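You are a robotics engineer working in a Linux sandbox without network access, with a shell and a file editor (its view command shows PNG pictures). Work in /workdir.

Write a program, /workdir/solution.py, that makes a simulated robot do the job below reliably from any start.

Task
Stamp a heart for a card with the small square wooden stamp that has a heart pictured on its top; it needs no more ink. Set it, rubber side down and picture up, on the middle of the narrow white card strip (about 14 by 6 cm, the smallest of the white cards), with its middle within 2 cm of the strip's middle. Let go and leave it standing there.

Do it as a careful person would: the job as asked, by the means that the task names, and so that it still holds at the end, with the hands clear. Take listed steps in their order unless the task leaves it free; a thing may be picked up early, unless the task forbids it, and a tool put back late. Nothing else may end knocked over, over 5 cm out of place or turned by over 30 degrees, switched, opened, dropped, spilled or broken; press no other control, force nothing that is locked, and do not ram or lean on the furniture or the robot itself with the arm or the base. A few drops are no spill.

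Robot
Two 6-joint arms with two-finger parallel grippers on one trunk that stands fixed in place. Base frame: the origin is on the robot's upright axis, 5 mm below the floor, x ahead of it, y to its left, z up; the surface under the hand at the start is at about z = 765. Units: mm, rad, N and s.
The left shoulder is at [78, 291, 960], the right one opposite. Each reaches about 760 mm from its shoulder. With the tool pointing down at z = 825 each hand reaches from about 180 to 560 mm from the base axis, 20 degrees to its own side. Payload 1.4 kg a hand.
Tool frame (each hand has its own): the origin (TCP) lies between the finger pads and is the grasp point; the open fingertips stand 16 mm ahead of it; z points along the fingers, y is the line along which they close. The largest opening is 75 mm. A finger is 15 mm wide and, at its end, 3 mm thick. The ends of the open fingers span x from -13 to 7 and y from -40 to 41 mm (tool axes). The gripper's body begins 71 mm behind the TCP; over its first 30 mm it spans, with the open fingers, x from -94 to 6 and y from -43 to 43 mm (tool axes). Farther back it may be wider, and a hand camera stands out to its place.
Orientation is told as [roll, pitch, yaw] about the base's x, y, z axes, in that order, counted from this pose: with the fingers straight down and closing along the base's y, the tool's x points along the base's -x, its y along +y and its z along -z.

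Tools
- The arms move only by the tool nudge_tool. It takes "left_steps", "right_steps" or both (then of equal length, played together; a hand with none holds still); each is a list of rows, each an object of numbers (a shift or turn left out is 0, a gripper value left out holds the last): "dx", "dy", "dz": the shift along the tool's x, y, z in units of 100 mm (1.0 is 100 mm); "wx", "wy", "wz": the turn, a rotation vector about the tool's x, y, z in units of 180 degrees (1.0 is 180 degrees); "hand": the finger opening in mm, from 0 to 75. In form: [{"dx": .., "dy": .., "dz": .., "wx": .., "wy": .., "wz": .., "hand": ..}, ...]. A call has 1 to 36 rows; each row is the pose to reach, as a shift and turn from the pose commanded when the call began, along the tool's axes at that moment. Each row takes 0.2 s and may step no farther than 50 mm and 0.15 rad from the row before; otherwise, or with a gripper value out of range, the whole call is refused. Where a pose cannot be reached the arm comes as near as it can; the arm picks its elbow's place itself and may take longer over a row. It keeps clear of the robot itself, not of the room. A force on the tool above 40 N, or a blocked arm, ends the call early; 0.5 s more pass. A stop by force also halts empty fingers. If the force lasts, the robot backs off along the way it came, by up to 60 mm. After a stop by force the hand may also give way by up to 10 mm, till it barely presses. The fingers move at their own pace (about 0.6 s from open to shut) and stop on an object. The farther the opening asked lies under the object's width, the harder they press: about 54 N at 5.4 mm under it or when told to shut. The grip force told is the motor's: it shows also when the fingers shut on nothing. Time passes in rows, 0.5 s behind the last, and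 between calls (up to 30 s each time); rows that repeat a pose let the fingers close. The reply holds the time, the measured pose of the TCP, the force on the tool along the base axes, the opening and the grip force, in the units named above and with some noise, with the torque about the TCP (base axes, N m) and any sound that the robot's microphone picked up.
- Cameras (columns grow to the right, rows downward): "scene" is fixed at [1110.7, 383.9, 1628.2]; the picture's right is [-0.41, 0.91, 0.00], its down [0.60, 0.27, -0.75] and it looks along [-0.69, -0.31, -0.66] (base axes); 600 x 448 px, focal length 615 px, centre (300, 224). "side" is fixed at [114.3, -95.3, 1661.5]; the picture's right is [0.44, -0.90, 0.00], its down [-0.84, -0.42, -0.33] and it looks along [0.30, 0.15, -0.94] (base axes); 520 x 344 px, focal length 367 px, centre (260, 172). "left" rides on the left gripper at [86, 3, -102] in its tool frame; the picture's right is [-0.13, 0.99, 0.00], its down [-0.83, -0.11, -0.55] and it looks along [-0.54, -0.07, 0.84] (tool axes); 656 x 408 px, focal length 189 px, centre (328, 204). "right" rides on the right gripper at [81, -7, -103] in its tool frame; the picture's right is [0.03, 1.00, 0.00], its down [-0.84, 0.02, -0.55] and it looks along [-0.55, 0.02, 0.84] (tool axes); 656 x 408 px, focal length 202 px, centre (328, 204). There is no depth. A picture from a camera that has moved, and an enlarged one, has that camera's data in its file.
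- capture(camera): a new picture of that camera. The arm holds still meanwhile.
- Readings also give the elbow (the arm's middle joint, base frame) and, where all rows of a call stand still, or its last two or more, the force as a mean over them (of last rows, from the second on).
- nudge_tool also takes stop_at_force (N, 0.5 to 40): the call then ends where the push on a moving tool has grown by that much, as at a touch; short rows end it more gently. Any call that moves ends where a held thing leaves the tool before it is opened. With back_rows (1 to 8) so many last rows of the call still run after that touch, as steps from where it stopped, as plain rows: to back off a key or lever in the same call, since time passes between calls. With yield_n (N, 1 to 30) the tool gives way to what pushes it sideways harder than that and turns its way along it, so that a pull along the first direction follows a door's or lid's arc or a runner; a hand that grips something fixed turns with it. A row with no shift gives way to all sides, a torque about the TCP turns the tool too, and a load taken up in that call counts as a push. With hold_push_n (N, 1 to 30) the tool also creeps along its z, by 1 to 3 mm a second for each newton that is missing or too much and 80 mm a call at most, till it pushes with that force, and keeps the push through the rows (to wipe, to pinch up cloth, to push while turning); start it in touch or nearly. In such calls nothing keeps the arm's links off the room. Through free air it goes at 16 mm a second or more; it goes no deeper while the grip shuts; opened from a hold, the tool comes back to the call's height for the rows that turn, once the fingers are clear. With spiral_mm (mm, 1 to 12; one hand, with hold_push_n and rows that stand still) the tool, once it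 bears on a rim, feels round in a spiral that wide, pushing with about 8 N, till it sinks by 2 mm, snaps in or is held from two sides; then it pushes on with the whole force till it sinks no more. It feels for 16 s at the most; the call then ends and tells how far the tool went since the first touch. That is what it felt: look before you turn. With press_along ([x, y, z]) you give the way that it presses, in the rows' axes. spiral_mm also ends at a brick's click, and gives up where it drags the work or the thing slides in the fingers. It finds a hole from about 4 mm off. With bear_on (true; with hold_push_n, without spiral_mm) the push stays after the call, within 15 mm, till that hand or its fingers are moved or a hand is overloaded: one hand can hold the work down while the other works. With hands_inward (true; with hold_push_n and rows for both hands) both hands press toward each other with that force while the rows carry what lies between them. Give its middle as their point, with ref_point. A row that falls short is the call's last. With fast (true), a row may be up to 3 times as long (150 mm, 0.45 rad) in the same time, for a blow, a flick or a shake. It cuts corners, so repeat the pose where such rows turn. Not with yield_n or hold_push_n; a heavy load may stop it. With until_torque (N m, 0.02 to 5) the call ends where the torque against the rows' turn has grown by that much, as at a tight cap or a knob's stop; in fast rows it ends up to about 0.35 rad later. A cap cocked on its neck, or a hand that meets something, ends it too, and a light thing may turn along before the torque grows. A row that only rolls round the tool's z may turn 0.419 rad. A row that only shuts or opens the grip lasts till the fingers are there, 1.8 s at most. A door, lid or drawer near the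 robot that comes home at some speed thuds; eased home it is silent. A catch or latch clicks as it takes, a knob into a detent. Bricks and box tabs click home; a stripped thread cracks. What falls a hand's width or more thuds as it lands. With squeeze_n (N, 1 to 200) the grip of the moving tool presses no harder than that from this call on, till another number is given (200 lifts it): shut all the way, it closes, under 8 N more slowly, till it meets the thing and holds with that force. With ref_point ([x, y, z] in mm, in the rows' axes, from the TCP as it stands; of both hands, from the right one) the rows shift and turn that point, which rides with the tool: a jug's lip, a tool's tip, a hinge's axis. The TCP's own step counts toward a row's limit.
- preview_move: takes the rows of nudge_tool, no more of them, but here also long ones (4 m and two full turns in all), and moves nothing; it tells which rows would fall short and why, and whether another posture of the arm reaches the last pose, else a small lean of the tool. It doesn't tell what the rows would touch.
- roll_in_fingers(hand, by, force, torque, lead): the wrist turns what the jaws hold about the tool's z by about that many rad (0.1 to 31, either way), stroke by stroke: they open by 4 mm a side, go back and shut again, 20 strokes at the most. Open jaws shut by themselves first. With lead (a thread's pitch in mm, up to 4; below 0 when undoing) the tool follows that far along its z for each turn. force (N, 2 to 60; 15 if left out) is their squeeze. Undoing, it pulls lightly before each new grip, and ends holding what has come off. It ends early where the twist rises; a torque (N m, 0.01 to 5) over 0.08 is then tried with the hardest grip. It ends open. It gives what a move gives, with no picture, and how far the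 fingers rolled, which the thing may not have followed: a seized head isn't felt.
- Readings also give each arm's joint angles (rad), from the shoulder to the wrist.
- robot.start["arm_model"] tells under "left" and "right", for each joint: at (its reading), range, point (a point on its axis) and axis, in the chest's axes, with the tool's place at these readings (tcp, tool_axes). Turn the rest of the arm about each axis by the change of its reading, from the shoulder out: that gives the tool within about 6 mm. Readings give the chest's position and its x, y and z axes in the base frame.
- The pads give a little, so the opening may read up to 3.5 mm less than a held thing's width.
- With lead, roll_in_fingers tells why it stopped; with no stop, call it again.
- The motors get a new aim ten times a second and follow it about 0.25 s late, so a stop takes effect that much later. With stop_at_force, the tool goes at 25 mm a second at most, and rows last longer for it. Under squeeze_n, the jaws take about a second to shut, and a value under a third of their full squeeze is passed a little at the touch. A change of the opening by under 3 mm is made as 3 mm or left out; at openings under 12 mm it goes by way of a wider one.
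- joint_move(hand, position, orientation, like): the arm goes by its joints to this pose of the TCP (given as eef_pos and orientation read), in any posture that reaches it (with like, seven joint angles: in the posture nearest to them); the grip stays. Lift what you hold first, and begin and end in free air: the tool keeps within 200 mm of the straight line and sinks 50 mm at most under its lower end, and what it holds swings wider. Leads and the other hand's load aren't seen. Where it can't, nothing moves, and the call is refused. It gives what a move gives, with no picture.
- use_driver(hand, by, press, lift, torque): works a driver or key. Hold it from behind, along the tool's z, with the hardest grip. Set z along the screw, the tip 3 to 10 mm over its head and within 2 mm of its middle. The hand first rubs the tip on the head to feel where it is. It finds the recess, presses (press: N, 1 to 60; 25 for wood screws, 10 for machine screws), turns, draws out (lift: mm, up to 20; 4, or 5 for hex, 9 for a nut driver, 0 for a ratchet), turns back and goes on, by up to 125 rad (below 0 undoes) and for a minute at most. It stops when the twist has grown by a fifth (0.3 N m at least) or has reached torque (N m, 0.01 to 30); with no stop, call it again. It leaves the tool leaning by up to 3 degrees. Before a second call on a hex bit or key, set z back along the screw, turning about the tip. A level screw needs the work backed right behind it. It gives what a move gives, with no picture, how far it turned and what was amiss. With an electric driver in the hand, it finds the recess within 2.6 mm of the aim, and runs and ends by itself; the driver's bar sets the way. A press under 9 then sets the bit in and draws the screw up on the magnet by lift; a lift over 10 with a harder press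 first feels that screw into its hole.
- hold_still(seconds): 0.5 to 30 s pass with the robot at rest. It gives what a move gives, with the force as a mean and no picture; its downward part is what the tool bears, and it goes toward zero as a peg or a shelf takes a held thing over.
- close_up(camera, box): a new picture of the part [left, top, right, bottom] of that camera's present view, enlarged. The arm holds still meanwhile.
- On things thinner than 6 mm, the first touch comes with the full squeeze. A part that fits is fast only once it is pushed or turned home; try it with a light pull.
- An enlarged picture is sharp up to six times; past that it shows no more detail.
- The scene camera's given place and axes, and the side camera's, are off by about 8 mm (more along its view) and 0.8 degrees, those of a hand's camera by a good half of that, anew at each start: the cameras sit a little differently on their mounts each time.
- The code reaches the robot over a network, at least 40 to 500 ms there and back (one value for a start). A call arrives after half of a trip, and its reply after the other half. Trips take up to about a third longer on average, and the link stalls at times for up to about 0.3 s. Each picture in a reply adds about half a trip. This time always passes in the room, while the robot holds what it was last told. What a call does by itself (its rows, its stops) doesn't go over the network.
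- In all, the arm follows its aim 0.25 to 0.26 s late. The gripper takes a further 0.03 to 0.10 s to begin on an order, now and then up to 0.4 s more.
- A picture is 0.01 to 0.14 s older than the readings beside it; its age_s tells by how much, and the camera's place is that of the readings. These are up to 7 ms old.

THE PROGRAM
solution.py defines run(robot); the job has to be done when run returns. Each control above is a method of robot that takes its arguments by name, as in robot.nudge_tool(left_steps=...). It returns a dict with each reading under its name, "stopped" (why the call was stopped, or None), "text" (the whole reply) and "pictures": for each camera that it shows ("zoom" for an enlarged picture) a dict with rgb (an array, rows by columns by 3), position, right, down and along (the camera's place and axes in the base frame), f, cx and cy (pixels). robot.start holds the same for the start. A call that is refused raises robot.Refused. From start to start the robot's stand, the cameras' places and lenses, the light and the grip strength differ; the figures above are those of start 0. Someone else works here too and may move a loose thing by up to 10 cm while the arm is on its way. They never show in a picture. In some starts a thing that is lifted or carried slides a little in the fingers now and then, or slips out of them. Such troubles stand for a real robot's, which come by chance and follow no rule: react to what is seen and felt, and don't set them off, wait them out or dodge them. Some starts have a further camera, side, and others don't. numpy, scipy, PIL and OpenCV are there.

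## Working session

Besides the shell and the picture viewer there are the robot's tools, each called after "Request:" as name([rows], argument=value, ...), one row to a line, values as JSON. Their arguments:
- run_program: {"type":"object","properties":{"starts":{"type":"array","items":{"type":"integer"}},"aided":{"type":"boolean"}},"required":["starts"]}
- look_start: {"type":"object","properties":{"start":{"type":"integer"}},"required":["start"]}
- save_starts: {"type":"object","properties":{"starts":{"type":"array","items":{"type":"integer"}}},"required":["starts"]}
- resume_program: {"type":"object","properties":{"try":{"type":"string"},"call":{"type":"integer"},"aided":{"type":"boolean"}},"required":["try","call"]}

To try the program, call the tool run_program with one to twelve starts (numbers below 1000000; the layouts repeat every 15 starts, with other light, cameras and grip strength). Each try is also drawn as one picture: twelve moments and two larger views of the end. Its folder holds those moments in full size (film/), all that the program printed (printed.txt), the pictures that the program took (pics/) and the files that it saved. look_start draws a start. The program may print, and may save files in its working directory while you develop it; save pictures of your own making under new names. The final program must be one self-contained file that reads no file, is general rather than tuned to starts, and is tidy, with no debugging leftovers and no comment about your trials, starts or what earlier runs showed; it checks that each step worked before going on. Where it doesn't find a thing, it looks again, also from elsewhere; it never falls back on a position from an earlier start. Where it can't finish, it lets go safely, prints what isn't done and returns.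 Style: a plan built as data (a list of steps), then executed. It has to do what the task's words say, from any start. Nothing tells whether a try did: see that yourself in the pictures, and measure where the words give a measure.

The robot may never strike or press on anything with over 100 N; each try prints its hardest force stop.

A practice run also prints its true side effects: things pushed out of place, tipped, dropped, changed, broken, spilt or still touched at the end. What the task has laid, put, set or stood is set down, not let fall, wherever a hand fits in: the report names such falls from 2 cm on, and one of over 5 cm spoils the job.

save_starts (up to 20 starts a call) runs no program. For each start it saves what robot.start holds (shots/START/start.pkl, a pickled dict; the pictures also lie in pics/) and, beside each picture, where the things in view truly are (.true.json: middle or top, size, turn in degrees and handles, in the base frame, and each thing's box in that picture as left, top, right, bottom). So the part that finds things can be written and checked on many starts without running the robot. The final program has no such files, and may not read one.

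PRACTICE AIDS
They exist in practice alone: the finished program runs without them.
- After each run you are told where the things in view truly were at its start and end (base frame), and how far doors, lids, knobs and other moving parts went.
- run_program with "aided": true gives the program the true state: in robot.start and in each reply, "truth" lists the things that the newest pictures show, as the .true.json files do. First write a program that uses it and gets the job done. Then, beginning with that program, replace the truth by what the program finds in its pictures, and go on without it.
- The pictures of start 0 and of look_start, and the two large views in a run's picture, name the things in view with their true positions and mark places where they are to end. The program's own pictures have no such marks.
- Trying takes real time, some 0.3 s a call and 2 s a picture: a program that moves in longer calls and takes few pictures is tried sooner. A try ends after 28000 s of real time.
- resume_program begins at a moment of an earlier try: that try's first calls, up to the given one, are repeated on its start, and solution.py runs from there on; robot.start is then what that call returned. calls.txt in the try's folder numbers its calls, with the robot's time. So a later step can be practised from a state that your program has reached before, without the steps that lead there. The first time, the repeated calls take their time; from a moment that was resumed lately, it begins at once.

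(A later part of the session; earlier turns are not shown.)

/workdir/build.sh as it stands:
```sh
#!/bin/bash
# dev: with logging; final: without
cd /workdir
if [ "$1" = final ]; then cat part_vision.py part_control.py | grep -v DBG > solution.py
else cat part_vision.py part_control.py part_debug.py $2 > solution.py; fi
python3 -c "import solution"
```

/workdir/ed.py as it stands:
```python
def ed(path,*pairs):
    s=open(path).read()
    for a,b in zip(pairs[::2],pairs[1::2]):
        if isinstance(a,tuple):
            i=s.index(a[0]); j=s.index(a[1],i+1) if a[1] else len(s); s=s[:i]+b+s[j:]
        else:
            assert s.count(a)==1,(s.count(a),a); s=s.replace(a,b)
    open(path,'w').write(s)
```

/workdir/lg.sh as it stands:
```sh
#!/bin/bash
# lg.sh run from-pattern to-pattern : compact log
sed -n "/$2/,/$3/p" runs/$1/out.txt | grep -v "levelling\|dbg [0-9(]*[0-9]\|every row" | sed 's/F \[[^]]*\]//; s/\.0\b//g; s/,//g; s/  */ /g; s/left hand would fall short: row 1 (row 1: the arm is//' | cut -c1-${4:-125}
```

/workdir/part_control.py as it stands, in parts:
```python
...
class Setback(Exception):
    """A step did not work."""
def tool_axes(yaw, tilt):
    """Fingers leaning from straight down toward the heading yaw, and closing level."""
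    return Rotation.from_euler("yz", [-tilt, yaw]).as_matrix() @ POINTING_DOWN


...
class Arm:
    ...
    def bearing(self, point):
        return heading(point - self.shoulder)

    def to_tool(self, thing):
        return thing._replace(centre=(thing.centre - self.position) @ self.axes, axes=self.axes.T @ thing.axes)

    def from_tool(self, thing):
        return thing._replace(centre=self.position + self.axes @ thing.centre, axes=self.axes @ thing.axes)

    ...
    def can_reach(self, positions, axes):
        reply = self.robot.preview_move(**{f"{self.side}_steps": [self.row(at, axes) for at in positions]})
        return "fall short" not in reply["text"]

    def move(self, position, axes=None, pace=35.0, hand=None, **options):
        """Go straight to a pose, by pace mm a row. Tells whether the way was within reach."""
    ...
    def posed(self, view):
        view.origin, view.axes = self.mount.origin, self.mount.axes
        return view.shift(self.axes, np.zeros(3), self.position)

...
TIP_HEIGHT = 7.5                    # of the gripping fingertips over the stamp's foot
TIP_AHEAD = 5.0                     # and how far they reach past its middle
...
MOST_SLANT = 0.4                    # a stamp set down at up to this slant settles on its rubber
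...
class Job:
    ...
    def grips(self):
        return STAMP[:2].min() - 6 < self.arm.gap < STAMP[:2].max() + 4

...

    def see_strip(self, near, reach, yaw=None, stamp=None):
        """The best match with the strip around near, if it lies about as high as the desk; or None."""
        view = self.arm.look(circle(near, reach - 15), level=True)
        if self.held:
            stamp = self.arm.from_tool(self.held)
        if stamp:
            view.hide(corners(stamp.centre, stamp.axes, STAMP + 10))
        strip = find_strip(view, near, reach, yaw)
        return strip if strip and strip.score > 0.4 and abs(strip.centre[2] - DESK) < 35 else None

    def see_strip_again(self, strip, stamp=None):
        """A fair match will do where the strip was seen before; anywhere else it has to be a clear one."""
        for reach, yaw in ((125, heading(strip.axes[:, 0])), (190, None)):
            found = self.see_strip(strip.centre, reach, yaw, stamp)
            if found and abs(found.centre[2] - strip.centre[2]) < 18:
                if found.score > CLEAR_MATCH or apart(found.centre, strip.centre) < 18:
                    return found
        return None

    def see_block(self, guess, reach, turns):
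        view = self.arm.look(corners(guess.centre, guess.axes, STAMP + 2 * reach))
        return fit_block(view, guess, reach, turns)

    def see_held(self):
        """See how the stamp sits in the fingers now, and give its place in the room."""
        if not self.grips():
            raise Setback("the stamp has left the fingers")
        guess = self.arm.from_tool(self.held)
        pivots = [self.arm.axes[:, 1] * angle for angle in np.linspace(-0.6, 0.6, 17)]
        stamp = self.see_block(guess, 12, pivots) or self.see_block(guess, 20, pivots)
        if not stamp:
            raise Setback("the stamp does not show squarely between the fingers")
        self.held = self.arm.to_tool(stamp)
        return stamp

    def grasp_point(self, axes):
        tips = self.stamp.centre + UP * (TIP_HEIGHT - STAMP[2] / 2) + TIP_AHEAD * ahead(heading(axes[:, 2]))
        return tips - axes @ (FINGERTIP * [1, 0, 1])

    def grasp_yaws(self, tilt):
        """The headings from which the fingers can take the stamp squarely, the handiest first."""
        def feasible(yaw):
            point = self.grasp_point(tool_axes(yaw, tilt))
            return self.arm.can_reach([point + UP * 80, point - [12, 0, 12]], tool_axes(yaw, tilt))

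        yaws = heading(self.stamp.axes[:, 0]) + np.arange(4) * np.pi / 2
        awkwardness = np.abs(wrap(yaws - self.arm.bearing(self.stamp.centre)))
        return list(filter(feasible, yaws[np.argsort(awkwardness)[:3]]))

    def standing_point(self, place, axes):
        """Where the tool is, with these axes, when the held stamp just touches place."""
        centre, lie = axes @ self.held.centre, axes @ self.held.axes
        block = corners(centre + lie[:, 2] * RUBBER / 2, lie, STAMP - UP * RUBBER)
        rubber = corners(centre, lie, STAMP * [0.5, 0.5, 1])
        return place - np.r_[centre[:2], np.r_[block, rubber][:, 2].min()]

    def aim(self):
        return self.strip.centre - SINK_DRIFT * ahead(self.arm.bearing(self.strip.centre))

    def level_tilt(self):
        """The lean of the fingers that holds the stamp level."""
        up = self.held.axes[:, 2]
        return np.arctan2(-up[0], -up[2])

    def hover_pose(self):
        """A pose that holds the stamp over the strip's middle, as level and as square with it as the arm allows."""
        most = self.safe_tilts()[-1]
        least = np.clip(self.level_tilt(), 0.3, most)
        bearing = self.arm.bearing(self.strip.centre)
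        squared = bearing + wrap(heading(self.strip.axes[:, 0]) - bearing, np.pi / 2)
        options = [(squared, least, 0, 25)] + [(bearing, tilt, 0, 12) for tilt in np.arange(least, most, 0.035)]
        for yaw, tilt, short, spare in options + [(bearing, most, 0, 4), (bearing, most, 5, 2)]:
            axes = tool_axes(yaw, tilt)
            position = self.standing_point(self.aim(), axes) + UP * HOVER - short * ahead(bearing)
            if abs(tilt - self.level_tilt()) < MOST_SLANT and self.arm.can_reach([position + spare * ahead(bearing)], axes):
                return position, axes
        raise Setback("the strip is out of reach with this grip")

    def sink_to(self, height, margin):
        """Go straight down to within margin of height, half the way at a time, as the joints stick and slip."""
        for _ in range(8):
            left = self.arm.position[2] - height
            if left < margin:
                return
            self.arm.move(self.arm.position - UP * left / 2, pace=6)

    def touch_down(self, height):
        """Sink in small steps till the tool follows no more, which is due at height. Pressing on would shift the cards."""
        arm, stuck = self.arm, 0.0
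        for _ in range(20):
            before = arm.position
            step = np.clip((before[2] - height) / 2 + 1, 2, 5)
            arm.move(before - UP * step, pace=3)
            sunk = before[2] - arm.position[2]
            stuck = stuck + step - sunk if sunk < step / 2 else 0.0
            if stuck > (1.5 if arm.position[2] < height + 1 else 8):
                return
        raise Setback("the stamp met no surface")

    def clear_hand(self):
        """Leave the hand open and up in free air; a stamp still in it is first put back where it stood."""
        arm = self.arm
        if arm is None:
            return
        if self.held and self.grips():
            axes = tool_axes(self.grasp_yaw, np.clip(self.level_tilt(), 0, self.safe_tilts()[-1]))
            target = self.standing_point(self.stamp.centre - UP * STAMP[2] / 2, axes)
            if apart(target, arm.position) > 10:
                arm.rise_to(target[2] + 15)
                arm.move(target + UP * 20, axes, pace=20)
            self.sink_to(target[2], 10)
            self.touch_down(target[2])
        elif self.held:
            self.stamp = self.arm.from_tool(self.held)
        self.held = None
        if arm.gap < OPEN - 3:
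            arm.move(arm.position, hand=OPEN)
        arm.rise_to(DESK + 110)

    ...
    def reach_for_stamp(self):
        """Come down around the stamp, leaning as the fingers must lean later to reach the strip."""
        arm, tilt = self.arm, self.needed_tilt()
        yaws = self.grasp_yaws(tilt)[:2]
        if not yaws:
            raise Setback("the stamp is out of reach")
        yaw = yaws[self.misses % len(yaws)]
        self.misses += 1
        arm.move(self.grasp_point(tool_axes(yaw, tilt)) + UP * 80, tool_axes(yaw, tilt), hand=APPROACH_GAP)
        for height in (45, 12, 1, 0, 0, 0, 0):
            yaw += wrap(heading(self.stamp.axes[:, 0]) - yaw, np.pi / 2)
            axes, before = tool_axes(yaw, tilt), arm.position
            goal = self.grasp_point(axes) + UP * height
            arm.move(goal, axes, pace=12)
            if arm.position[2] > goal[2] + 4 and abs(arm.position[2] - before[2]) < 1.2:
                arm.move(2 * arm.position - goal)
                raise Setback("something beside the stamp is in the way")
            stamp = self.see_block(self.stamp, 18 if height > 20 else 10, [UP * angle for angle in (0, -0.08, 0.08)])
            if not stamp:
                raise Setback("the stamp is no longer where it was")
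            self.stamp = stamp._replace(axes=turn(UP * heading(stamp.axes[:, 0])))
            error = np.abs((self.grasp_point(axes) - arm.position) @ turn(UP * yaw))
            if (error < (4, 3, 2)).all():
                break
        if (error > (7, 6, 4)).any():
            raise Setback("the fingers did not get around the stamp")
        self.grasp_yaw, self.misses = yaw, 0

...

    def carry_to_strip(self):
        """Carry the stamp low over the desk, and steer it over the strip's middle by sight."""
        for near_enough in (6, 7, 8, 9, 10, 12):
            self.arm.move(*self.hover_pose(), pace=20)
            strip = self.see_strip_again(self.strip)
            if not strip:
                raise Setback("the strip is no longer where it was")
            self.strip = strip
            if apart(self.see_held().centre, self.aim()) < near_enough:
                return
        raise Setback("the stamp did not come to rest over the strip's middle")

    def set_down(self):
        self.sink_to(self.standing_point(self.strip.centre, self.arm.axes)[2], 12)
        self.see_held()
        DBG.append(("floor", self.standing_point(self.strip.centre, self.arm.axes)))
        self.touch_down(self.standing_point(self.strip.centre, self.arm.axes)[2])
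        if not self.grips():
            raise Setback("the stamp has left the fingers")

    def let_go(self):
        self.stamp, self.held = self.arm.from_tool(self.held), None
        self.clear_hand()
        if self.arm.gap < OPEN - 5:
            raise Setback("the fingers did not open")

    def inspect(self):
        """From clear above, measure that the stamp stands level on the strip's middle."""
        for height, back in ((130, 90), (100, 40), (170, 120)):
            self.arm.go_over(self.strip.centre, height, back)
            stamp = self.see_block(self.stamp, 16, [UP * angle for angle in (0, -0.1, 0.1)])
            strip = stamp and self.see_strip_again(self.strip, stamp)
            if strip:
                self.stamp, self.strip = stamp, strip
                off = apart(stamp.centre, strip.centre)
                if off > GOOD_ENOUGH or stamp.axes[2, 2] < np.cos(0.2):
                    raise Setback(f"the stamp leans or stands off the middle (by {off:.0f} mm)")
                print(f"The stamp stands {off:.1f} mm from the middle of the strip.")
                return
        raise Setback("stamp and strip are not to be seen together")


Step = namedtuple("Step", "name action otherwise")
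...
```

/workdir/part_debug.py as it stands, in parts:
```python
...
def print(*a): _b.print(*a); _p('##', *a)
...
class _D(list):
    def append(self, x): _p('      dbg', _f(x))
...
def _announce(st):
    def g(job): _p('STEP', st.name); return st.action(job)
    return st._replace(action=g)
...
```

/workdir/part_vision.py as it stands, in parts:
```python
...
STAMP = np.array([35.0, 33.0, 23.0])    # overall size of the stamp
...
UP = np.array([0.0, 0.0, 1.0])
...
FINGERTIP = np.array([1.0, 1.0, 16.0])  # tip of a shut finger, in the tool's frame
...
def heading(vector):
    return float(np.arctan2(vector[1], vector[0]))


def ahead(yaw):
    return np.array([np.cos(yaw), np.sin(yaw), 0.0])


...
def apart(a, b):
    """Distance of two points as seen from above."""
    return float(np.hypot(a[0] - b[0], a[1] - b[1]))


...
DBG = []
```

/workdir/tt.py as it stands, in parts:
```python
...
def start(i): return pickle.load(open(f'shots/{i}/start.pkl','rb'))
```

```bash
cd /workdir && ./lg.sh 007_start103 "STEP carry" "STEP let" 130; ./lg.sh 008_start108 "STEP reach" "STEP carry"; ./lg.sh 008_start114 "STEP carry" "STEP see" 170;  ./lg.sh 008_start111 "STEP set" "STEP see" 130
```

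```text
STEP carry it over the strip
 c35 48.1 l d287.1 [638.4 83 830.3] 34 | [628 80 825] 1 814 [636 86 774]
 21 find_strip [646.5 87.6 771.7] [82. 0. 0.] 0.89
 22 fit_block [641.2 81.3 820.7] [-95.7 1. 3.5] 0.99
 c39 53.1 l d12.2 [633.3 90.6 800.1] 34 | [622 87 793] 2 781 [636 86 774]
 24 find_strip [647.7 87.6 773.3] [83. 0. 0.] 0.71
 25 fit_block [635.8 89.3 790.8] [-95.4 1.6 1.9] 0.99
 c43 58.3 l d23.5 [642.6 89.8 825.3] 34 | [632 88 819] 5 806 [636 86 774]
 27 find_strip [648. 86.9 772.8] [82. 0. 0.] 0.85
 28 fit_block [645.2 88.7 816.3] [-94.7 1.3 -1.3] 0.99
STEP set it down
 c46 63.1 l d15.8 [646.8 88.4 825.4] 34 | [637 86 820] 6 806 [636 86 774]
 c47 64.7 l d15.8 [647.9 86.8 817.6] 34 | [638 85 812] 7 799 [636 86 774]
 c48 66.2 l d11.9 [647.9 88.1 803.7] 34 | [638 85 798] 7 785 [636 86 774]
 29 fit_block [650.9 86.8 794.9] [-94.6 0.6 -3.5] 0.99
 dbg (floor [645. 88.2 793.7])
 c50 68.9 l d5 [647.6 88.6 796.4] 34 | [638 85 791] 6 778 [636 86 774]
 c51 70.1 l d2.3 [647 87.9 791.8] 34 | [637 86 787] 6 773 [636 86 774]
 c52 71.4 l d2 [647.9 88.1 792.1] 34 | [638 85 786] 6 773 [637 86 774]
STEP let go and draw back
STEP reach for the stamp
 preview left hand would fall short: row 2 (row 2: the arm would meet the robot's body; short by 51 mm and 
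 preview left hand would fall short: row 1 2 (row 1: joint 4 6 at its end (1 is at the shoulder); short by 
 c22 20.6 l d27.1 [319.9 -24.1 860.4] 60 | [319 -10 780] 0 769 [599 85 756]
 c23 21.8 l d28.5 [320.4 -20.3 841.4] 60 | [319 -10 780] 0 769 [599 85 756]
 17 fit_block [313.9 -25. 784.9] [-91.3 0.3 0.6] 0.97
 c25 23.4 l d35.5 [315.7 -21.9 807.8] 60 | [319 -10 780] 0 769 [599 85 756]
 18 fit_block [312.3 -26. 786.1] [-91.7 0. 0.7] 0.97
 c27 24.9 l d11.5 [312.8 -21.5 793.5] 60 | [319 -10 780] 0 769 [599 85 756]
 19 fit_block [313.1 -24.9 786.2] [-91.9 -0.2 0.9] 0.93
 c29 26.1 l d2.5 [312.1 -21.9 793.2] 60 | [319 -10 780] 0 769 [599 85 756]
 20 fit_block [312.6 -25.6 786.8] [-92.1 -0.3 0.8] 0.93
 c31 27.3 l d3.3 [309.9 -19.6 792.2] 60 | [319 -10 780] 0 769 [599 85 756]
 21 fit_block [313. -25.3 786.7] [-92.4 0. 0.8] 0.93
 c33 28.5 l d5.8 [312.5 -20.9 794.3] 60 | [319 -10 780] 0 769 [599 85 756]
 22 fit_block [313.9 -25. 786.9] [-91.8 -0.1 0.7] 0.94
 c35 29.8 l d2.8 [314 -22.8 796.1] 60 | [319 -10 780] 0 769 [599 85 756]
 23 fit_block [313.3 -25.3 786.8] [-91.7 -0.3 0.7] 0.95
STEP grip and lift it
 c37 31.7 l d0 [314.6 -22.4 796.2] 31.9 | [319 -10 780] 0 769 [599 85 756]
 c38 32.6 l d12 [313.6 -21.8 806.9] 33.1 | [318 -9 791] 1 779 [599 85 756]
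STEP carry it over the strip
STEP carry it over the strip
 preview  stretched; short by 18 mm and 0.087 rad; no c
 c38 34.2 l d300.4 [622.7 -7 814.2] 32.4 | [614 -6 809] 3 796 [617 4 755]
 21 find_strip [630.2 1.2 751.4] [82. 0. 0.] 0.93
 22 fit_block [625.7 -8.4 805.5] [-29.2 -0.5 -2.9] 0.95
 preview  stretched; short by 15 mm and 0.175 rad; no c
 c43 37 l d18.4 [621.8 6.6 795.1] 32.4 | [614 9 788] 1 776 [617 4 755]
 24 find_strip [628. 0.3 753.2] [82. 0. 0.] 0.72
 25 fit_block [624.4 5.3 786. ] [-28.6 0.7 0.9] 0.93
STEP set it down
 c46 39.8 l d10.6 [622.8 8 787.5] 32.4 | [614 9 781] 1 769 [617 4 755]
 c47 40.8 l d6.8 [624.7 7.5 782.7] 32.4 | [616 8 776] 1 764 [617 4 755]
 26 fit_block [627.3 6.2 773.8] [-28.5 0.5 0.2] 0.93
 dbg (floor [625.4 1.6 773.7])
 c49 42.9 l d5 [624.8 7.2 777] 32.4 | [616 8 770] 0 759 [617 4 755]
 c50 43.6 l d2.6 [624.2 6.2 773.6] 32.4 | [616 8 767] 1 755 [617 4 755]
 c51 44.4 l d2 [625 6.8 773] 32.4 | [616 8 766] 0 755 [617 4 755]
 c52 45.4 l d2 [625.6 5.3 772.8] 32.4 | [618 7 766] 0 755 [618 3 755]
STEP let go and draw back
 c53 46.5 l d0 [626.2 5.6 768.7] 74.9 | [618 7 767] 0 755 [619 3 755]
 c54 48.3 l d106.3 [624.6 8.7 868.3] 74.9 ['row 6 (row 6: the arm is stretched; short by 8 mm and 0 rad)'] | [618 7 767] 0 755 [619 3 755]
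 c55 49.1 l d6.7 [623.2 10.3 872.4] 74.9 | [618 7 767] 0 755 [619 3 755]
STEP see that it stands on the middle
STEP set it down
 c40 53.1 l d14.6 [557.7 149.8 810.6] 32.2 | [549 148 803] 1 791 [550 146 773]
 c41 54.4 l d8.6 [557.3 149.7 801.4] 32.2 | [549 148 794] 1 782 [550 146 773]
 26 fit_block [560.1 149.5 791.8] [ 1.2 0.7 -0.3] 0.95
 dbg (floor [557.7 147.7 793.4])
 c43 56.8 l d5 [556.6 150.7 795.4] 32.2 | [548 149 788] 1 776 [550 146 773]
 c44 57.8 l d2 [557.1 150.5 795.2] 32.2 | [549 149 788] 1 776 [550 146 773]
 c45 58.8 l d2 [557.3 150.1 792.1] 32.2 | [549 148 785] 1 773 [550 146 773]
 c46 59.9 l d2 [558.2 150.2 791.5] 32.2 | [550 148 784] 1 772 [550 146 773]
 c47 60.9 l d2 [559.1 149.7 791.3] 32.2 | [551 148 784] 1 772 [551 143 773]
STEP let go and draw back
 c48 62.7 l d0 [558.6 150.5 789.3] 75 | [551 148 784] 0 773 [551 143 773]
 c49 64.5 l d85.7 [552.6 152.2 857.4] 75 | [550 149 784] 0 773 [549 143 773]
 c50 65.5 l d17.6 [553.6 152.4 876.2] 75 | [550 149 784] 0 773 [549 143 773]
STEP see that it stands on the middle
```

```bash
cd /workdir && cat > /tmp/e.py <<'E'
import sys; sys.path.insert(0,'/workdir')
from ed import ed
ed('part_control.py',
"def see_strip(self, near, reach, yaw=None, stamp=None):","def see_strip(self, near, reach, yaw=None):",
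'''        if self.held:
            stamp = self.arm.from_tool(self.held)
        if stamp:
''','''        stamp = self.arm.from_tool(self.held) if self.held else self.stamp
        if stamp:
''',
"def see_strip_again(self, strip, stamp=None):","def see_strip_again(self, strip):",
"self.see_strip(strip.centre, reach, yaw, stamp)","self.see_strip(strip.centre, reach, yaw)",
("    def see_held(self):","    def grasp_yaws"),
'''    def see_held(self):
        """See how the stamp sits in the fingers now, and give its place in the room; or None."""
        if not self.grips():
            raise Setback("the stamp has left the fingers")
        guess = self.arm.from_tool(self.held)
        pivots = [self.arm.axes[:, 1] * angle for angle in np.linspace(-0.6, 0.6, 17)]
        stamp = self.see_block(guess, 12, pivots) or self.see_block(guess, 20, pivots)
        if stamp:
            self.held = self.arm.to_tool(stamp)
        return stamp

    def grasp_point(self, axes, height=0.0):
        """Where the tool grips the stamp, or is that high on its way there."""
        forward = ahead(heading(axes[:, 2]))
        tips = self.stamp.centre + UP * (TIP_HEIGHT - STAMP[2] / 2) + TIP_AHEAD * forward
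        return tips - axes @ (FINGERTIP * [1, 0, 1]) + height * (UP - forward / 4)

''',
'''            point = self.grasp_point(tool_axes(yaw, tilt))
            return self.arm.can_reach([point + UP * 80, point - [12, 0, 12]], tool_axes(yaw, tilt))
''','''            axes = tool_axes(yaw, tilt)
            return self.arm.can_reach([self.grasp_point(axes, 80), self.grasp_point(axes) - [12, 0, 12]], axes)
''',
"arm.move(self.grasp_point(tool_axes(yaw, tilt)) + UP * 80,","arm.move(self.grasp_point(tool_axes(yaw, tilt), 80),",
"goal = self.grasp_point(axes) + UP * height","goal = self.grasp_point(axes, height)",
("    def touch_down(self","    def clear_hand"),
'''    def touch_down(self, place):
        """Sink to place in ever smaller steps, till the tool follows no more. Pressing on would shift the cards."""
        arm, stuck = self.arm, 0.0

        def height():
            return arm.position[2] - self.standing_point(place, arm.axes)[2]

        self.sink_to(arm.position[2] - height(), 12)
        self.see_held()
        DBG.append(("floor", self.standing_point(place, arm.axes)))
        for _ in range(20):
            before, step = arm.position, np.clip(height() / 2 + 1, 2, 5)
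            arm.move(before - UP * step, pace=3)
            sunk = before[2] - arm.position[2]
            stuck = stuck + step - sunk if sunk < step / 2 else 0.0
            if stuck and height() > 1:
                self.see_held()
            if stuck > (0 if height() <= 1 else 8):
                return
        raise Setback("the stamp met no surface")

''',
'''            target = self.standing_point(self.stamp.centre - UP * STAMP[2] / 2, axes)
''','''            place = self.stamp.centre - UP * STAMP[2] / 2
            target = self.standing_point(place, axes)
''',
'''            self.sink_to(target[2], 10)
            self.touch_down(target[2])
''','''            self.touch_down(place)
''',
("    def carry_to_strip(self):","        if not self.grips():\n            raise Setback(\"the stamp has left the fingers\")\n\n    def let_go"),
'''    def carry_to_strip(self):
        """Carry the stamp low over the desk, and steer it over the strip's middle by sight."""
        self.arm.move(*self.hover_pose(), pace=20)
        for near_enough in (7, 7, 8, 9, 10, 12):
            strip = self.see_strip_again(self.strip)
            if not strip:
                raise Setback("the strip is no longer where it was")
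            self.strip = strip
            stamp = self.see_held()
            if not stamp:
                raise Setback("the stamp does not show squarely between the fingers")
            if apart(stamp.centre, self.aim()) < near_enough and stamp.axes[2, 2] > np.cos(MOST_SLANT):
                return
            position, axes = self.hover_pose()
            position[2] = max(position[2] - 10, self.arm.position[2])    # the arm sags where a joint turns back
            self.arm.move(position, axes, pace=20)
        raise Setback("the stamp did not come to rest over the strip's middle")

    def set_down(self):
        self.touch_down(self.strip.centre)
''',
"self.see_strip_again(self.strip, stamp)","self.see_strip_again(self.strip)",
"                off = apart(stamp.centre, strip.centre)\n",
'''                eye = self.arm.posed(copy(self.arm.mount)).origin
                sight = stamp.centre - eye
                off = apart(eye + sight * (strip.centre[2] + STAMP[2] / 2 - eye[2]) / sight[2], strip.centre)
''',
)
E
python3 /tmp/e.py; cat > rehearse.py <<'E'

# rehearsal: first stand the stamp somewhere else, then run the plan from there
def _misplace(job):
    arm = job.arm; tr = job.robot.start['truth']; tr = tr['things'] if isinstance(tr, dict) else tr
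    T = {x['name']: x for x in tr}; key = int(round(T['white card strip']['centre'][1]))
    case = min(_CASES, key=lambda k: abs(k - key)); share, side, dz, dyaw = _CASES[case]
    a, b = job.stamp.centre, job.strip.centre
    place = a + share * (b - a) + [0, side, 0]; place[2] = b[2] + dz
    axes = tool_axes(job.grasp_yaw + share * (arm.bearing(b) - job.grasp_yaw) + dyaw, job.level_tilt())
    arm.move(job.standing_point(place, axes) + UP * 32, axes, pace=20)
    job.touch_down(place); job.let_go()
    job.stamp = job.stamp._replace(centre=job.stamp.centre + [10, 5, 25])
    print('misplaced', _CASES[case])
PLAN = [_announce(Step('pre ' + s.name, s.action, 'pre ' + s.otherwise)) for s in PLAN[:5]] + [Step('misplace', _misplace, 'find the strip')] + PLAN
_CASES = {63: (0.26, -15, -5, 0), 194: (0.5, 0, -2, 0), 129: (0.45, 0, -3, 0.5), 4: (0.55, 0, -2, 0), 29: (1.0, 0, 0, 0), 146: (0.88, 0, -1, -0.5)}
E
./build.sh dev rehearse.py
```

```text
(no output)
```

Request:
run_program(starts=[120,121,125,129,131,126], aided=true)

```text
start 120: the program ran to its end; ended at 126 s after 101 calls; force stops 0; side effects: none; picture: runs/009_start120/film.png
truly, at the start (base frame, mm): wooden heart stamp middle [316.0, -21.0, 794.0], turned -96.0 degrees; white card strip middle [599.0, 63.0, 770.0], its own corners [[580.0, 136.0, 770.0], [561.0, -2.0, 770.0], [618.0, -10.0, 770.0], [637.0, 128.0, 771.0]], 100% lying open; black ink pad middle [316.0, -21.0, 774.0], turned -96.0 degrees; long acrylic block middle [441.0, -330.0, 776.0], turned -101.0 degrees; poppy field cling stamp middle [440.0, -330.0, 767.0], turned 79.0 degrees; grid paper middle [583.0, 67.0, 768.0], its own corners [[469.0, 298.0, 768.0], [420.0, -131.0, 768.0], [697.0,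 -163.0, 768.0], [747.0, 266.0, 768.0]], 100% lying open; folded white card base middle [604.0, 89.0, 769.0], its own corners [[562.0, 165.0, 770.0], [545.0, 26.0, 770.0], [545.0, 26.0, 768.0], [561.0, 165.0, 768.0]], 52% lying open; black cutting mat middle [645.0, 56.0, 766.0], turned -97.0 degrees; black ink pad lid middle [635.0, -304.0, 771.0], turned -98.0 degrees; poppy stamp case lid middle [669.0, 261.0, 782.0], turned to -0.0 degrees (shut 0.0, open 184.0); poppy stamp case middle [668.0, 264.0, 775.0], turned -86.0 degrees
truly, at the end (base frame, mm): wooden heart stamp middle [603.0, 62.0, 781.0], turned -113.0 degrees; white card strip middle [601.0, 63.0, 770.0], its own corners [[582.0, 136.0, 771.0], [564.0, -2.0, 770.0], [620.0, -10.0, 770.0], [639.0, 128.0, 771.0]], 100% lying open; grid paper middle [585.0, 67.0, 768.0], its own corners [[469.0, 297.0, 768.0], [422.0, -132.0, 768.0], [700.0, -163.0, 768.0], [747.0, 266.0, 768.0]], 100% lying open; folded white card base middle [605.0, 89.0, 769.0], its own corners [[562.0, 164.0, 770.0], [547.0, 26.0, 770.0], [546.0, 26.0, 768.0], [562.0, 164.0, 768.0]], 52% lying open; black cutting mat middle [645.0, 56.0, 766.0], turned -97.0 degrees; dragonfly cling stamp middle [611.0, 216.0, 772.0], turned -85.0 degrees; poppy stamp case lid middle [669.0, 261.0, 782.0], turned to -0.0 degrees (shut 0.0, open 184.0); poppy stamp case middle [669.0, 264.0, 775.0], turned -85.0 degrees; long acrylic block middle [441.0, -330.0, 776.0], turned -101.0 degrees; poppy field cling stamp middle [440.0, -330.0, 767.0], turned 79.0 degrees; black ink pad middle [300.0, -18.0, 774.0], turned -97.0 degrees; stamp cleaner spray trigger middle [366.0, -630.0, 945.0], turned to -0.0 degrees (shut 0.0, open 20.0); stamp scrub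 pad middle [432.0, -523.0, 772.0], turned -54.0 degrees; stamp cleaner spray middle [390.0, -648.0, 877.0], turned -36.0 degrees; plywood gift tag middle [724.0, 426.0, 767.0], turned -3.0 degrees; sponge middle [624.0, -465.0, 781.0]
truly, parts that move: poppy stamp case lid turns from 0 (shut) to 184 (open) degrees: -0 at the start, -0 to -0 on the way, -0 at the end; stamp cleaner spray trigger turns from 0 (shut) to 20 (open) degrees: -0 at the start, -0 to -0 on the way, -0 at the end
misplaced (0.26, -15, -5, 0)
Could not reach for the stamp: the stamp is no longer where it was
The stamp stands 1.7 mm from the middle of the strip.

start 121: the program ran to its end; ended at 115 s after 95 calls; force stops 0; side effects: none; picture: runs/009_start121/film.png
truly, at the start (base frame, mm): wooden heart stamp middle [299.0, 50.0, 798.0], turned -84.0 degrees; white card strip middle [558.0, 194.0, 774.0], its own corners [[524.0, 261.0, 774.0], [535.0, 122.0, 774.0], [592.0, 126.0, 774.0], [580.0, 266.0, 775.0]], 100% lying open; black ink pad middle [299.0, 50.0, 778.0], turned -84.0 degrees; grid paper middle [541.0, 194.0, 772.0], its own corners [[380.0, 394.0, 772.0], [425.0, -35.0, 772.0], [703.0, -6.0, 772.0], [658.0, 423.0, 772.0]], 100% lying open; folded white card base middle [557.0, 220.0, 773.0], its own corners [[499.0, 285.0, 774.0], [513.0, 146.0, 774.0], [513.0, 146.0, 772.0], [499.0, 285.0, 772.0]], 52% lying open; poppy stamp case lid middle [582.0, 402.0, 786.0], turned to -0.0 degrees (shut 0.0, open 184.0); black cutting mat middle [604.0, 196.0, 770.0], turned -84.0 degrees; poppy stamp case middle [582.0, 405.0, 779.0], turned -73.0 degrees; long acrylic block middle [503.0, -227.0, 781.0], turned -134.0 degrees; poppy field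 cling stamp middle [502.0, -227.0, 771.0], turned 46.0 degrees; plywood gift tag middle [594.0, 583.0, 771.0], turned 25.0 degrees
truly, at the end (base frame, mm): wooden heart stamp middle [560.0, 204.0, 785.0], turned 4.0 degrees; white card strip middle [560.0, 202.0, 774.0], its own corners [[527.0, 269.0, 775.0], [537.0, 130.0, 774.0], [594.0, 135.0, 774.0], [584.0, 274.0, 775.0]], 100% lying open; grid paper middle [544.0, 203.0, 772.0], its own corners [[384.0, 404.0, 772.0], [425.0, -26.0, 772.0], [703.0, 1.0, 772.0], [662.0, 431.0, 772.0]], 100% lying open; folded white card base middle [560.0, 229.0, 773.0], its own corners [[502.0, 294.0, 774.0], [515.0, 154.0, 774.0], [515.0, 154.0, 772.0], [502.0, 294.0, 772.0]], 53% lying open; black cutting mat middle [604.0, 196.0, 770.0], turned -84.0 degrees; dragonfly cling stamp middle [539.0, 354.0, 776.0], turned -74.0 degrees; poppy stamp case lid middle [587.0, 410.0, 786.0], turned to -0.0 degrees (shut 0.0, open 184.0); poppy stamp case middle [586.0, 413.0, 779.0], turned -74.0 degrees; stamp cleaner spray trigger middle [481.0, -534.0, 949.0], turned to -0.0 degrees (shut 0.0, open 20.0); black ink pad middle [299.0, 50.0, 778.0], turned -84.0 degrees; stamp scrub pad middle [524.0, -412.0, 776.0], turned -95.0 degrees; long acrylic block middle [503.0, -227.0, 781.0], turned -134.0 degrees; stamp cleaner spray middle [509.0, -546.0, 881.0], turned -24.0 degrees; poppy field cling stamp middle [502.0, -227.0, 771.0], turned 46.0 degrees; plywood gift tag middle [594.0, 583.0, 771.0], turned 25.0 degrees; wooden fern stamp middle [894.0, 185.0, 780.0], turned -99.0 degrees
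truly, parts that move: poppy stamp case lid turns from 0 (shut) to 184 (open) degrees: -0 at the start, -0 to -0 on the way, -0 at the end; stamp cleaner spray trigger turns from 0 (shut) to 20 (open) degrees: -0 at the start, -0 to -0 on the way, -0 at the end
misplaced (0.5, 0, -2, 0)
The stamp stands 1.8 mm from the middle of the strip.

start 125: the program ran to its end; ended at 276 s after 393 calls; force stops 0; side effects: none; picture: runs/009_start125/film.png
truly, at the start (base frame, mm): wooden heart stamp middle [365.0, 20.0, 783.0], turned -91.0 degrees; white card strip middle [640.0, 129.0, 758.0], its own corners [[615.0, 200.0, 759.0], [609.0, 61.0, 758.0], [666.0, 58.0, 759.0], [672.0, 198.0, 759.0]], 100% lying open; black ink pad middle [365.0, 20.0, 762.0], turned -91.0 degrees; grid paper middle [624.0, 132.0, 756.0], its own corners [[489.0, 351.0, 756.0], [479.0, -81.0, 756.0], [758.0, -87.0, 756.0], [768.0, 344.0, 756.0]], 100% lying open; dragonfly cling stamp middle [637.0, 282.0, 760.0], turned -80.0 degrees; folded white card base middle [643.0, 156.0, 757.0], its own corners [[593.0, 227.0, 758.0], [590.0, 87.0, 758.0], [589.0, 87.0, 757.0], [593.0, 227.0, 757.0]], 52% lying open; long acrylic block middle [530.0, -271.0, 765.0], turned -41.0 degrees; poppy field cling stamp middle [530.0, -272.0, 755.0], turned 139.0 degrees; black cutting mat middle [686.0, 126.0, 755.0], turned -91.0 degrees; poppy stamp case lid middle [691.0, 333.0, 770.0], turned to -0.0 degrees (shut 0.0, open 184.0)
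truly, at the end (base frame, mm): wooden heart stamp middle [494.0, 58.0, 768.0], turned -74.0 degrees; white card strip middle [639.0, 129.0, 758.0], its own corners [[613.0, 200.0, 759.0], [608.0, 61.0, 758.0], [665.0, 58.0, 759.0], [670.0, 198.0, 759.0]], 100% lying open; black ink pad middle [365.0, 20.0, 762.0], turned -91.0 degrees; grid paper middle [623.0, 131.0, 756.0], its own corners [[488.0, 350.0, 756.0], [478.0, -82.0, 756.0], [757.0, -88.0, 756.0], [767.0, 343.0, 756.0]], 100% lying open; long acrylic block middle [530.0, -271.0, 765.0], turned -41.0 degrees; poppy field cling stamp middle [530.0, -272.0, 755.0], turned 139.0 degrees; folded white card base middle [642.0, 156.0, 757.0], its own corners [[593.0, 227.0, 758.0], [589.0, 87.0, 758.0], [589.0, 87.0, 757.0], [593.0, 227.0, 757.0]], 52% lying open; stamp cleaner spray trigger middle [471.0, -583.0, 934.0], turned to -0.0 degrees (shut 0.0, open 20.0); black cutting mat middle [686.0, 126.0, 755.0], turned -91.0 degrees; black ink pad lid middle [712.0, -236.0, 760.0], turned -86.0 degrees; stamp scrub pad middle [529.0, -458.0, 761.0], turned -106.0 degrees; stamp cleaner spray middle [497.0, -598.0, 866.0], turned -31.0 degrees; dragonfly cling stamp middle [636.0, 281.0, 760.0], turned -81.0 degrees; sponge middle [704.0, -352.0, 770.0]; red ink pad lid middle [846.0, -238.0, 768.0], turned -95.0 degrees; red ink pad middle [846.0, -238.0, 762.0], turned -95.0 degrees
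truly, parts that move: poppy stamp case lid turns from 0 (shut) to 184 (open) degrees: -0 at the start, -0 to -0 on the way, -0 at the end; stamp cleaner spray trigger turns from 0 (shut) to 20 (open) degrees: -0 at the start, -0 to -0 on the way, -0 at the end
misplaced (0.45, 0, -3, 0.5)
Could not find the stamp: no stamp with a heart on top is to be seen
Could not find the stamp: no stamp with a heart on top is to be seen
Could not find the stamp: no stamp with a heart on top is to be seen
Could not find the stamp: no stamp with a heart on top is to be seen
Could not find the stamp: no stamp with a heart on top is to be seen
Could not find the stamp: no stamp with a heart on top is to be seen
Could not find the stamp: no stamp with a heart on top is to be seen
Not done: find the stamp; reach for the stamp; grip and lift it; carry it over the strip; set it down; let go and draw back; see that it stands on the middle.

start 129: the program ran to its end; ended at 124 s after 101 calls; force stops 0; side effects: none; picture: runs/009_start129/film.png
truly, at the start (base frame, mm): wooden heart stamp middle [334.0, -82.0, 780.0], turned -96.0 degrees; white card strip middle [617.0, 4.0, 755.0], its own corners [[598.0, 77.0, 756.0], [580.0, -62.0, 755.0], [636.0, -69.0, 756.0], [654.0, 70.0, 756.0]], 100% lying open; black ink pad middle [334.0, -82.0, 759.0], turned -96.0 degrees; long acrylic block middle [463.0, -394.0, 762.0], turned -146.0 degrees; poppy field cling stamp middle [463.0, -394.0, 752.0], turned 34.0 degrees; grid paper middle [601.0, 8.0, 753.0], its own corners [[485.0, 238.0, 753.0], [439.0, -192.0, 753.0], [717.0, -222.0, 753.0], [763.0, 208.0, 753.0]], 100% lying open; folded white card base middle [622.0, 30.0, 754.0], its own corners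 [[579.0, 105.0, 755.0], [563.0, -33.0, 755.0], [563.0, -33.0, 754.0], [578.0, 105.0, 754.0]], 52% lying open; black cutting mat middle [663.0, -3.0, 752.0], turned -96.0 degrees; black ink pad lid middle [664.0, -374.0, 757.0], turned -65.0 degrees; poppy stamp case lid middle [685.0, 202.0, 767.0], turned to -0.0 degrees (shut 0.0, open 184.0); stamp scrub pad middle [444.0, -578.0, 758.0], turned -117.0 degrees; poppy stamp case middle [685.0, 206.0, 760.0], turned -85.0 degrees
truly, at the end (base frame, mm): wooden heart stamp middle [622.0, 3.0, 767.0], turned -153.0 degrees; white card strip middle [623.0, 1.0, 755.0], its own corners [[602.0, 73.0, 756.0], [588.0, -66.0, 756.0], [645.0, -72.0, 756.0], [659.0, 67.0, 756.0]], 100% lying open; grid paper middle [608.0, 3.0, 753.0], its own corners [[484.0, 228.0, 753.0], [454.0, -202.0, 753.0], [733.0, -222.0, 753.0], [762.0, 209.0, 753.0]], 100% lying open; folded white card base middle [627.0, 27.0, 754.0], its own corners [[581.0, 101.0, 755.0], [570.0, -38.0, 755.0], [570.0, -38.0, 754.0], [581.0, 101.0, 754.0]], 53% lying open; black cutting mat middle [663.0, -3.0, 752.0], turned -96.0 degrees; dragonfly cling stamp middle [629.0, 153.0, 757.0], turned -83.0 degrees; black ink pad middle [334.0, -82.0, 759.0], turned -96.0 degrees; poppy stamp case lid middle [685.0, 201.0, 767.0], turned to -0.0 degrees (shut 0.0, open 184.0); poppy stamp case middle [684.0, 204.0, 760.0], turned -83.0 degrees; black ink pad lid middle [664.0, -374.0, 757.0], turned -65.0 degrees; long acrylic block middle [463.0, -394.0, 762.0], turned -146.0 degrees; poppy field cling stamp middle [463.0, -394.0, 752.0], turned 34.0 degrees; wooden fern stamp middle [948.0, -77.0, 762.0], turned -85.0 degrees; square acrylic block middle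 [929.0, -185.0, 758.0], turned -83.0 degrees; red ink pad lid middle [791.0, -377.0, 765.0], turned -93.0 degrees; plate of the stamping platform middle [596.0, 534.0, 765.0], turned to -0.2 degrees (shut 0.0, open 108.0)
truly, parts that move: poppy stamp case lid turns from 0 (shut) to 184 (open) degrees: -0 at the start, -0 to -0 on the way, -0 at the end; plate of the stamping platform turns from 0 (shut) to 108 (open) degrees: -0.2 at the start, -0.2 to -0.2 on the way, -0.2 at the end
misplaced (0.55, 0, -2, 0)
The stamp stands 4.6 mm from the middle of the strip.

start 131: the program ran to its end; ended at 620 s after 426 calls; force stops 0; side effects: none; picture: runs/009_start131/film.png
truly, at the start (base frame, mm): wooden heart stamp middle [328.0, -60.0, 792.0], turned -96.0 degrees; white card strip middle [610.0, 29.0, 767.0], its own corners [[590.0, 102.0, 768.0], [573.0, -37.0, 768.0], [630.0, -44.0, 768.0], [647.0, 95.0, 768.0]], 100% lying open; black ink pad middle [328.0, -60.0, 771.0], turned -96.0 degrees; long acrylic block middle [468.0, -373.0, 774.0], turned -121.0 degrees; poppy field cling stamp middle [467.0, -373.0, 764.0], turned 59.0 degrees; grid paper middle [594.0, 33.0, 766.0], its own corners [[476.0, 261.0, 766.0], [433.0, -168.0, 766.0], [711.0, -196.0, 766.0], [754.0, 234.0, 766.0]], 100% lying open; folded white card base middle [614.0, 55.0, 766.0], its own corners [[570.0, 130.0, 767.0], [556.0, -9.0, 767.0], [556.0, -9.0, 766.0], [570.0, 130.0, 766.0]], 52% lying open
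truly, at the end (base frame, mm): wooden heart stamp middle [616.0, 18.0, 779.0], turned -35.0 degrees; white card strip middle [586.0, 25.0, 768.0], its own corners [[612.0, 96.0, 770.0], [518.0, -7.0, 769.0], [560.0, -46.0, 767.0], [654.0, 58.0, 768.0]], 100% lying open; grid paper middle [587.0, 34.0, 766.0], its own corners [[477.0, 266.0, 766.0], [421.0, -163.0, 766.0], [698.0, -198.0, 766.0], [754.0, 230.0, 766.0]], 100% lying open; black ink pad middle [327.0, -59.0, 771.0], turned -96.0 degrees; folded white card base middle [609.0, 55.0, 766.0], its own corners [[568.0, 132.0, 767.0], [548.0, -7.0, 767.0], [548.0, -7.0, 766.0], [567.0, 132.0, 766.0]], 53% lying open; black cutting mat middle [655.0, 22.0, 764.0], turned -96.0 degrees; long acrylic block middle [468.0, -373.0, 774.0], turned -121.0 degrees; poppy field cling stamp middle [467.0, -373.0, 764.0], turned 59.0 degrees; dragonfly cling stamp middle [617.0, 182.0, 769.0], turned -87.0 degrees; stamp cleaner spray trigger middle [387.0, -668.0, 943.0], turned to -0.0 degrees (shut 0.0, open 20.0); stamp scrub pad middle [442.0, -554.0, 770.0], turned -96.0 degrees; poppy stamp case lid middle [675.0, 227.0, 779.0], turned to -0.0 degrees (shut 0.0, open 184.0); black ink pad lid middle [646.0, -339.0, 769.0], turned -104.0 degrees; poppy stamp case middle [675.0, 230.0, 772.0], turned -86.0 degrees; stamp cleaner spray middle [412.0, -686.0, 875.0], turned -36.0 degrees
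truly, parts that move: plate of the stamping platform turns from 0 (shut) to 108 (open) degrees: -0.2 at the start, -0.2 to -0.2 on the way, -0.2 at the end; poppy stamp case lid turns from 0 (shut) to 184 (open) degrees: -0 at the start, -0 to -0 on the way, -0 at the end; stamp cleaner spray trigger turns from 0 (shut) to 20 (open) degrees: -0 at the start, -0 to -0 on the way, -0 at the end
misplaced (1.0, 0, 0, 0)
Could not find the strip: the narrow white strip is nowhere to be seen
Could not carry it over the strip: the strip is out of reach with this grip
Could not carry it over the strip: the strip is out of reach with this grip
Could not find the stamp: no stamp with a heart on top is to be seen
Could not find the stamp: no stamp with a heart on top is to be seen
Could not find the stamp: no stamp with a heart on top is to be seen
Could not find the stamp: no stamp with a heart on top is to be seen
Not done: find the stamp; reach for the stamp; grip and lift it; carry it over the strip; set it down; let go and draw back; see that it stands on the middle.

start 126: the program ran to its end; ended at 310 s after 349 calls; force stops 0; side effects: strip was pushed out of place; picture: runs/009_start126/film.png
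truly, at the start (base frame, mm): wooden heart stamp middle [285.0, 14.0, 797.0], turned -86.0 degrees; white card strip middle [550.0, 146.0, 773.0], its own corners [[519.0, 214.0, 773.0], [524.0, 75.0, 773.0], [581.0, 77.0, 773.0], [576.0, 217.0, 774.0]], 100% lying open; black ink pad middle [285.0, 14.0, 777.0], turned -86.0 degrees; grid paper middle [533.0, 147.0, 771.0], its own corners [[381.0, 354.0, 771.0], [407.0, -77.0, 771.0], [686.0, -60.0, 771.0], [660.0, 371.0, 771.0]], 100% lying open; folded white card base middle [550.0, 172.0, 772.0], its own corners [[495.0, 239.0, 773.0], [503.0, 100.0, 773.0], [503.0, 100.0, 771.0], [495.0, 239.0, 771.0]], 52% lying open; long acrylic block middle [481.0, -264.0, 780.0], turned -72.0 degrees; poppy field cling stamp middle [481.0, -265.0, 770.0], turned 108.0 degrees; black cutting mat middle [596.0, 146.0, 769.0], turned -87.0 degrees; poppy stamp case lid middle [584.0, 353.0, 785.0], turned to -0.0 degrees (shut 0.0, open 184.0); poppy stamp case middle [583.0, 356.0, 778.0], turned -76.0 degrees
truly, at the end (base frame, mm): wooden heart stamp middle [523.0, 121.0, 783.0], turned -54.0 degrees; white card strip middle [568.0, 197.0, 773.0], its own corners [[514.0, 250.0, 773.0], [568.0, 122.0, 773.0], [621.0, 144.0, 773.0], [567.0, 272.0, 774.0]], 100% lying open; black ink pad middle [285.0, 14.0, 777.0], turned -86.0 degrees; stamp cleaner spray trigger middle [441.0, -578.0, 948.0], turned to -0.0 degrees (shut 0.0, open 20.0); long acrylic block middle [481.0, -264.0, 780.0], turned -72.0 degrees; poppy field cling stamp middle [481.0, -265.0, 770.0], turned 108.0 degrees; black cutting mat middle [596.0, 146.0, 769.0], turned -87.0 degrees; grid paper middle [549.0, 174.0, 771.0], its own corners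 [[387.0, 373.0, 771.0], [434.0, -56.0, 771.0], [712.0, -25.0, 771.0], [664.0, 404.0, 771.0]], 100% lying open; black ink pad lid middle [662.0, -219.0, 774.0], turned -83.0 degrees; stamp scrub pad middle [472.0, -446.0, 775.0], turned -80.0 degrees; folded white card base middle [562.0, 215.0, 772.0], its own corners [[495.0, 270.0, 773.0], [529.0, 134.0, 773.0], [529.0, 134.0, 772.0], [495.0, 270.0, 771.0]], 53% lying open; stamp cleaner spray middle [468.0, -591.0, 880.0], turned -26.0 degrees; red ink pad lid middle [784.0, -201.0, 782.0], turned -83.0 degrees; red ink pad middle [784.0, -201.0, 777.0], turned -83.0 degrees; sponge middle [663.0, -344.0, 784.0]; green ink pad lid middle [803.0, -287.0, 782.0], turned -80.0 degrees
truly, parts that move: poppy stamp case lid turns from 0 (shut) to 184 (open) degrees: -0 at the start, -0 to -0 on the way, -0 at the end; stamp cleaner spray trigger turns from 0 (shut) to 20 (open) degrees: -0 at the start, -0 to -0 on the way, -0 at the end
misplaced (0.88, 0, -1, -0.5)
Could not find the stamp: no stamp with a heart on top is to be seen
Could not find the stamp: no stamp with a heart on top is to be seen
Could not find the stamp: no stamp with a heart on top is to be seen
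Could not find the stamp: no stamp with a heart on top is to be seen
Could not find the stamp: no stamp with a heart on top is to be seen
Could not find the stamp: no stamp with a heart on top is to be seen
Could not find the stamp: no stamp with a heart on top is to be seen
Not done: find the stamp; reach for the stamp; grip and lift it; carry it over the strip; set it down; let go and draw back; see that it stands on the middle.
```

```bash
cd /workdir; ./lg.sh 009_start126 "STEP misplace" "## misplaced" 120; for s in 125 126; do echo == $s; awk '/## misplaced/{f=1} f&&/STEP find the stamp/{g=1} g{print} g&&/## Could/{exit}' runs/009_start$s/out.txt | grep -v levelling | head -22 | cut -c1-140; done
```

```text
== 125
STEP find the stamp
 c58 58.8 l d138.0 [446.6, 110.4, 921.2] F [5.6, -2.6, 1.3] 75.0   | [494.0, 58.0, 768.0] 0 757.0 [639.0, 129.0, 758.0]
    37 heart_places ([501.8  63.3 781.3], [695.3  -7.2 781.3], [491.3  87.3 781.3], [648.8  90.3 781.3])
      dbg 0.94
    38 find_heart [507.1  59.1 760.1] [-72.   0.   0.] 0.94
 c61 60.3 l d43.2 [437.0, 96.2, 889.5] F [1.8, -0.2, 2.0] 75.0   | [494.0, 58.0, 768.0] 0 757.0 [639.0, 129.0, 758.0]
      dbg 0.74
    39 find_heart None
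      dbg 0.83
    40 find_heart None
      dbg 0.74
    41 find_heart None
      dbg 0.58
    42 find_heart None
 c66 62.9 l d117.0 [364.0, 16.9, 928.7] F [-7.6, 6.9, -3.1] 75.0   | [494.0, 58.0, 768.0] 0 757.0 [639.0, 129.0, 758.0]
    44 heart_places ([527.   61.5 781.3], [345.5  46.5 781.3], [345.5   7.5 781.3], [ 380.  -139.5  781.3])
      dbg 0.95
    45 find_heart [511.8  63.8 786.9] [-72.   0.   0.] 0.95
 c69 64.8 l d123.3 [440.0, 98.0, 873.6] F [-0.8, 0.0, -0.8] 75.0   | [494.0, 58.0, 768.0] 0 757.0 [639.0, 129.0, 758.0]
      dbg 0.77
    46 find_heart None
      dbg 0.62
== 126
STEP find the stamp
 c56 67.6 l d73.0 [461.6, 156.9, 934.5] F [3.8, -0.8, -1.4] 75.1   | [523.0, 121.0, 783.0] 0 771.0 [568.0, 197.0, 773.0]
    36 heart_places ([543.3 137.7 798.9], [648.3  28.2 798.9], [541.8 173.7 798.9], [513.3 140.7 798.9])
      dbg 0.80
    37 find_heart None
      dbg 0.83
    38 find_heart None
      dbg 0.81
    39 find_heart None
      dbg 0.81
    40 find_heart None
 c62 71.8 l d173.1 [365.7, 12.5, 957.8] F [-8.8, 8.1, -3.9] 75.1   | [523.0, 121.0, 783.0] 0 771.0 [568.0, 197.0, 773.0]
    42 heart_places ([ 575.  -172.5  798.9], [ 522.5 -187.5  798.9], [525.5 156.  798.9], [528.5 121.5 798.9])
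      dbg 0.78
    43 find_heart None
      dbg 0.78
    44 find_heart None
      dbg 0.80
    45 find_heart None
      dbg 0.79
    46 find_heart None
 c68 75.7 l d174.8 [360.3, 184.1, 945.9] F [5.5, -2.4, 1.1] 75.1   | [523.0, 121.0, 783.0] 0 771.0 [568.0, 197.0, 773.0]
```

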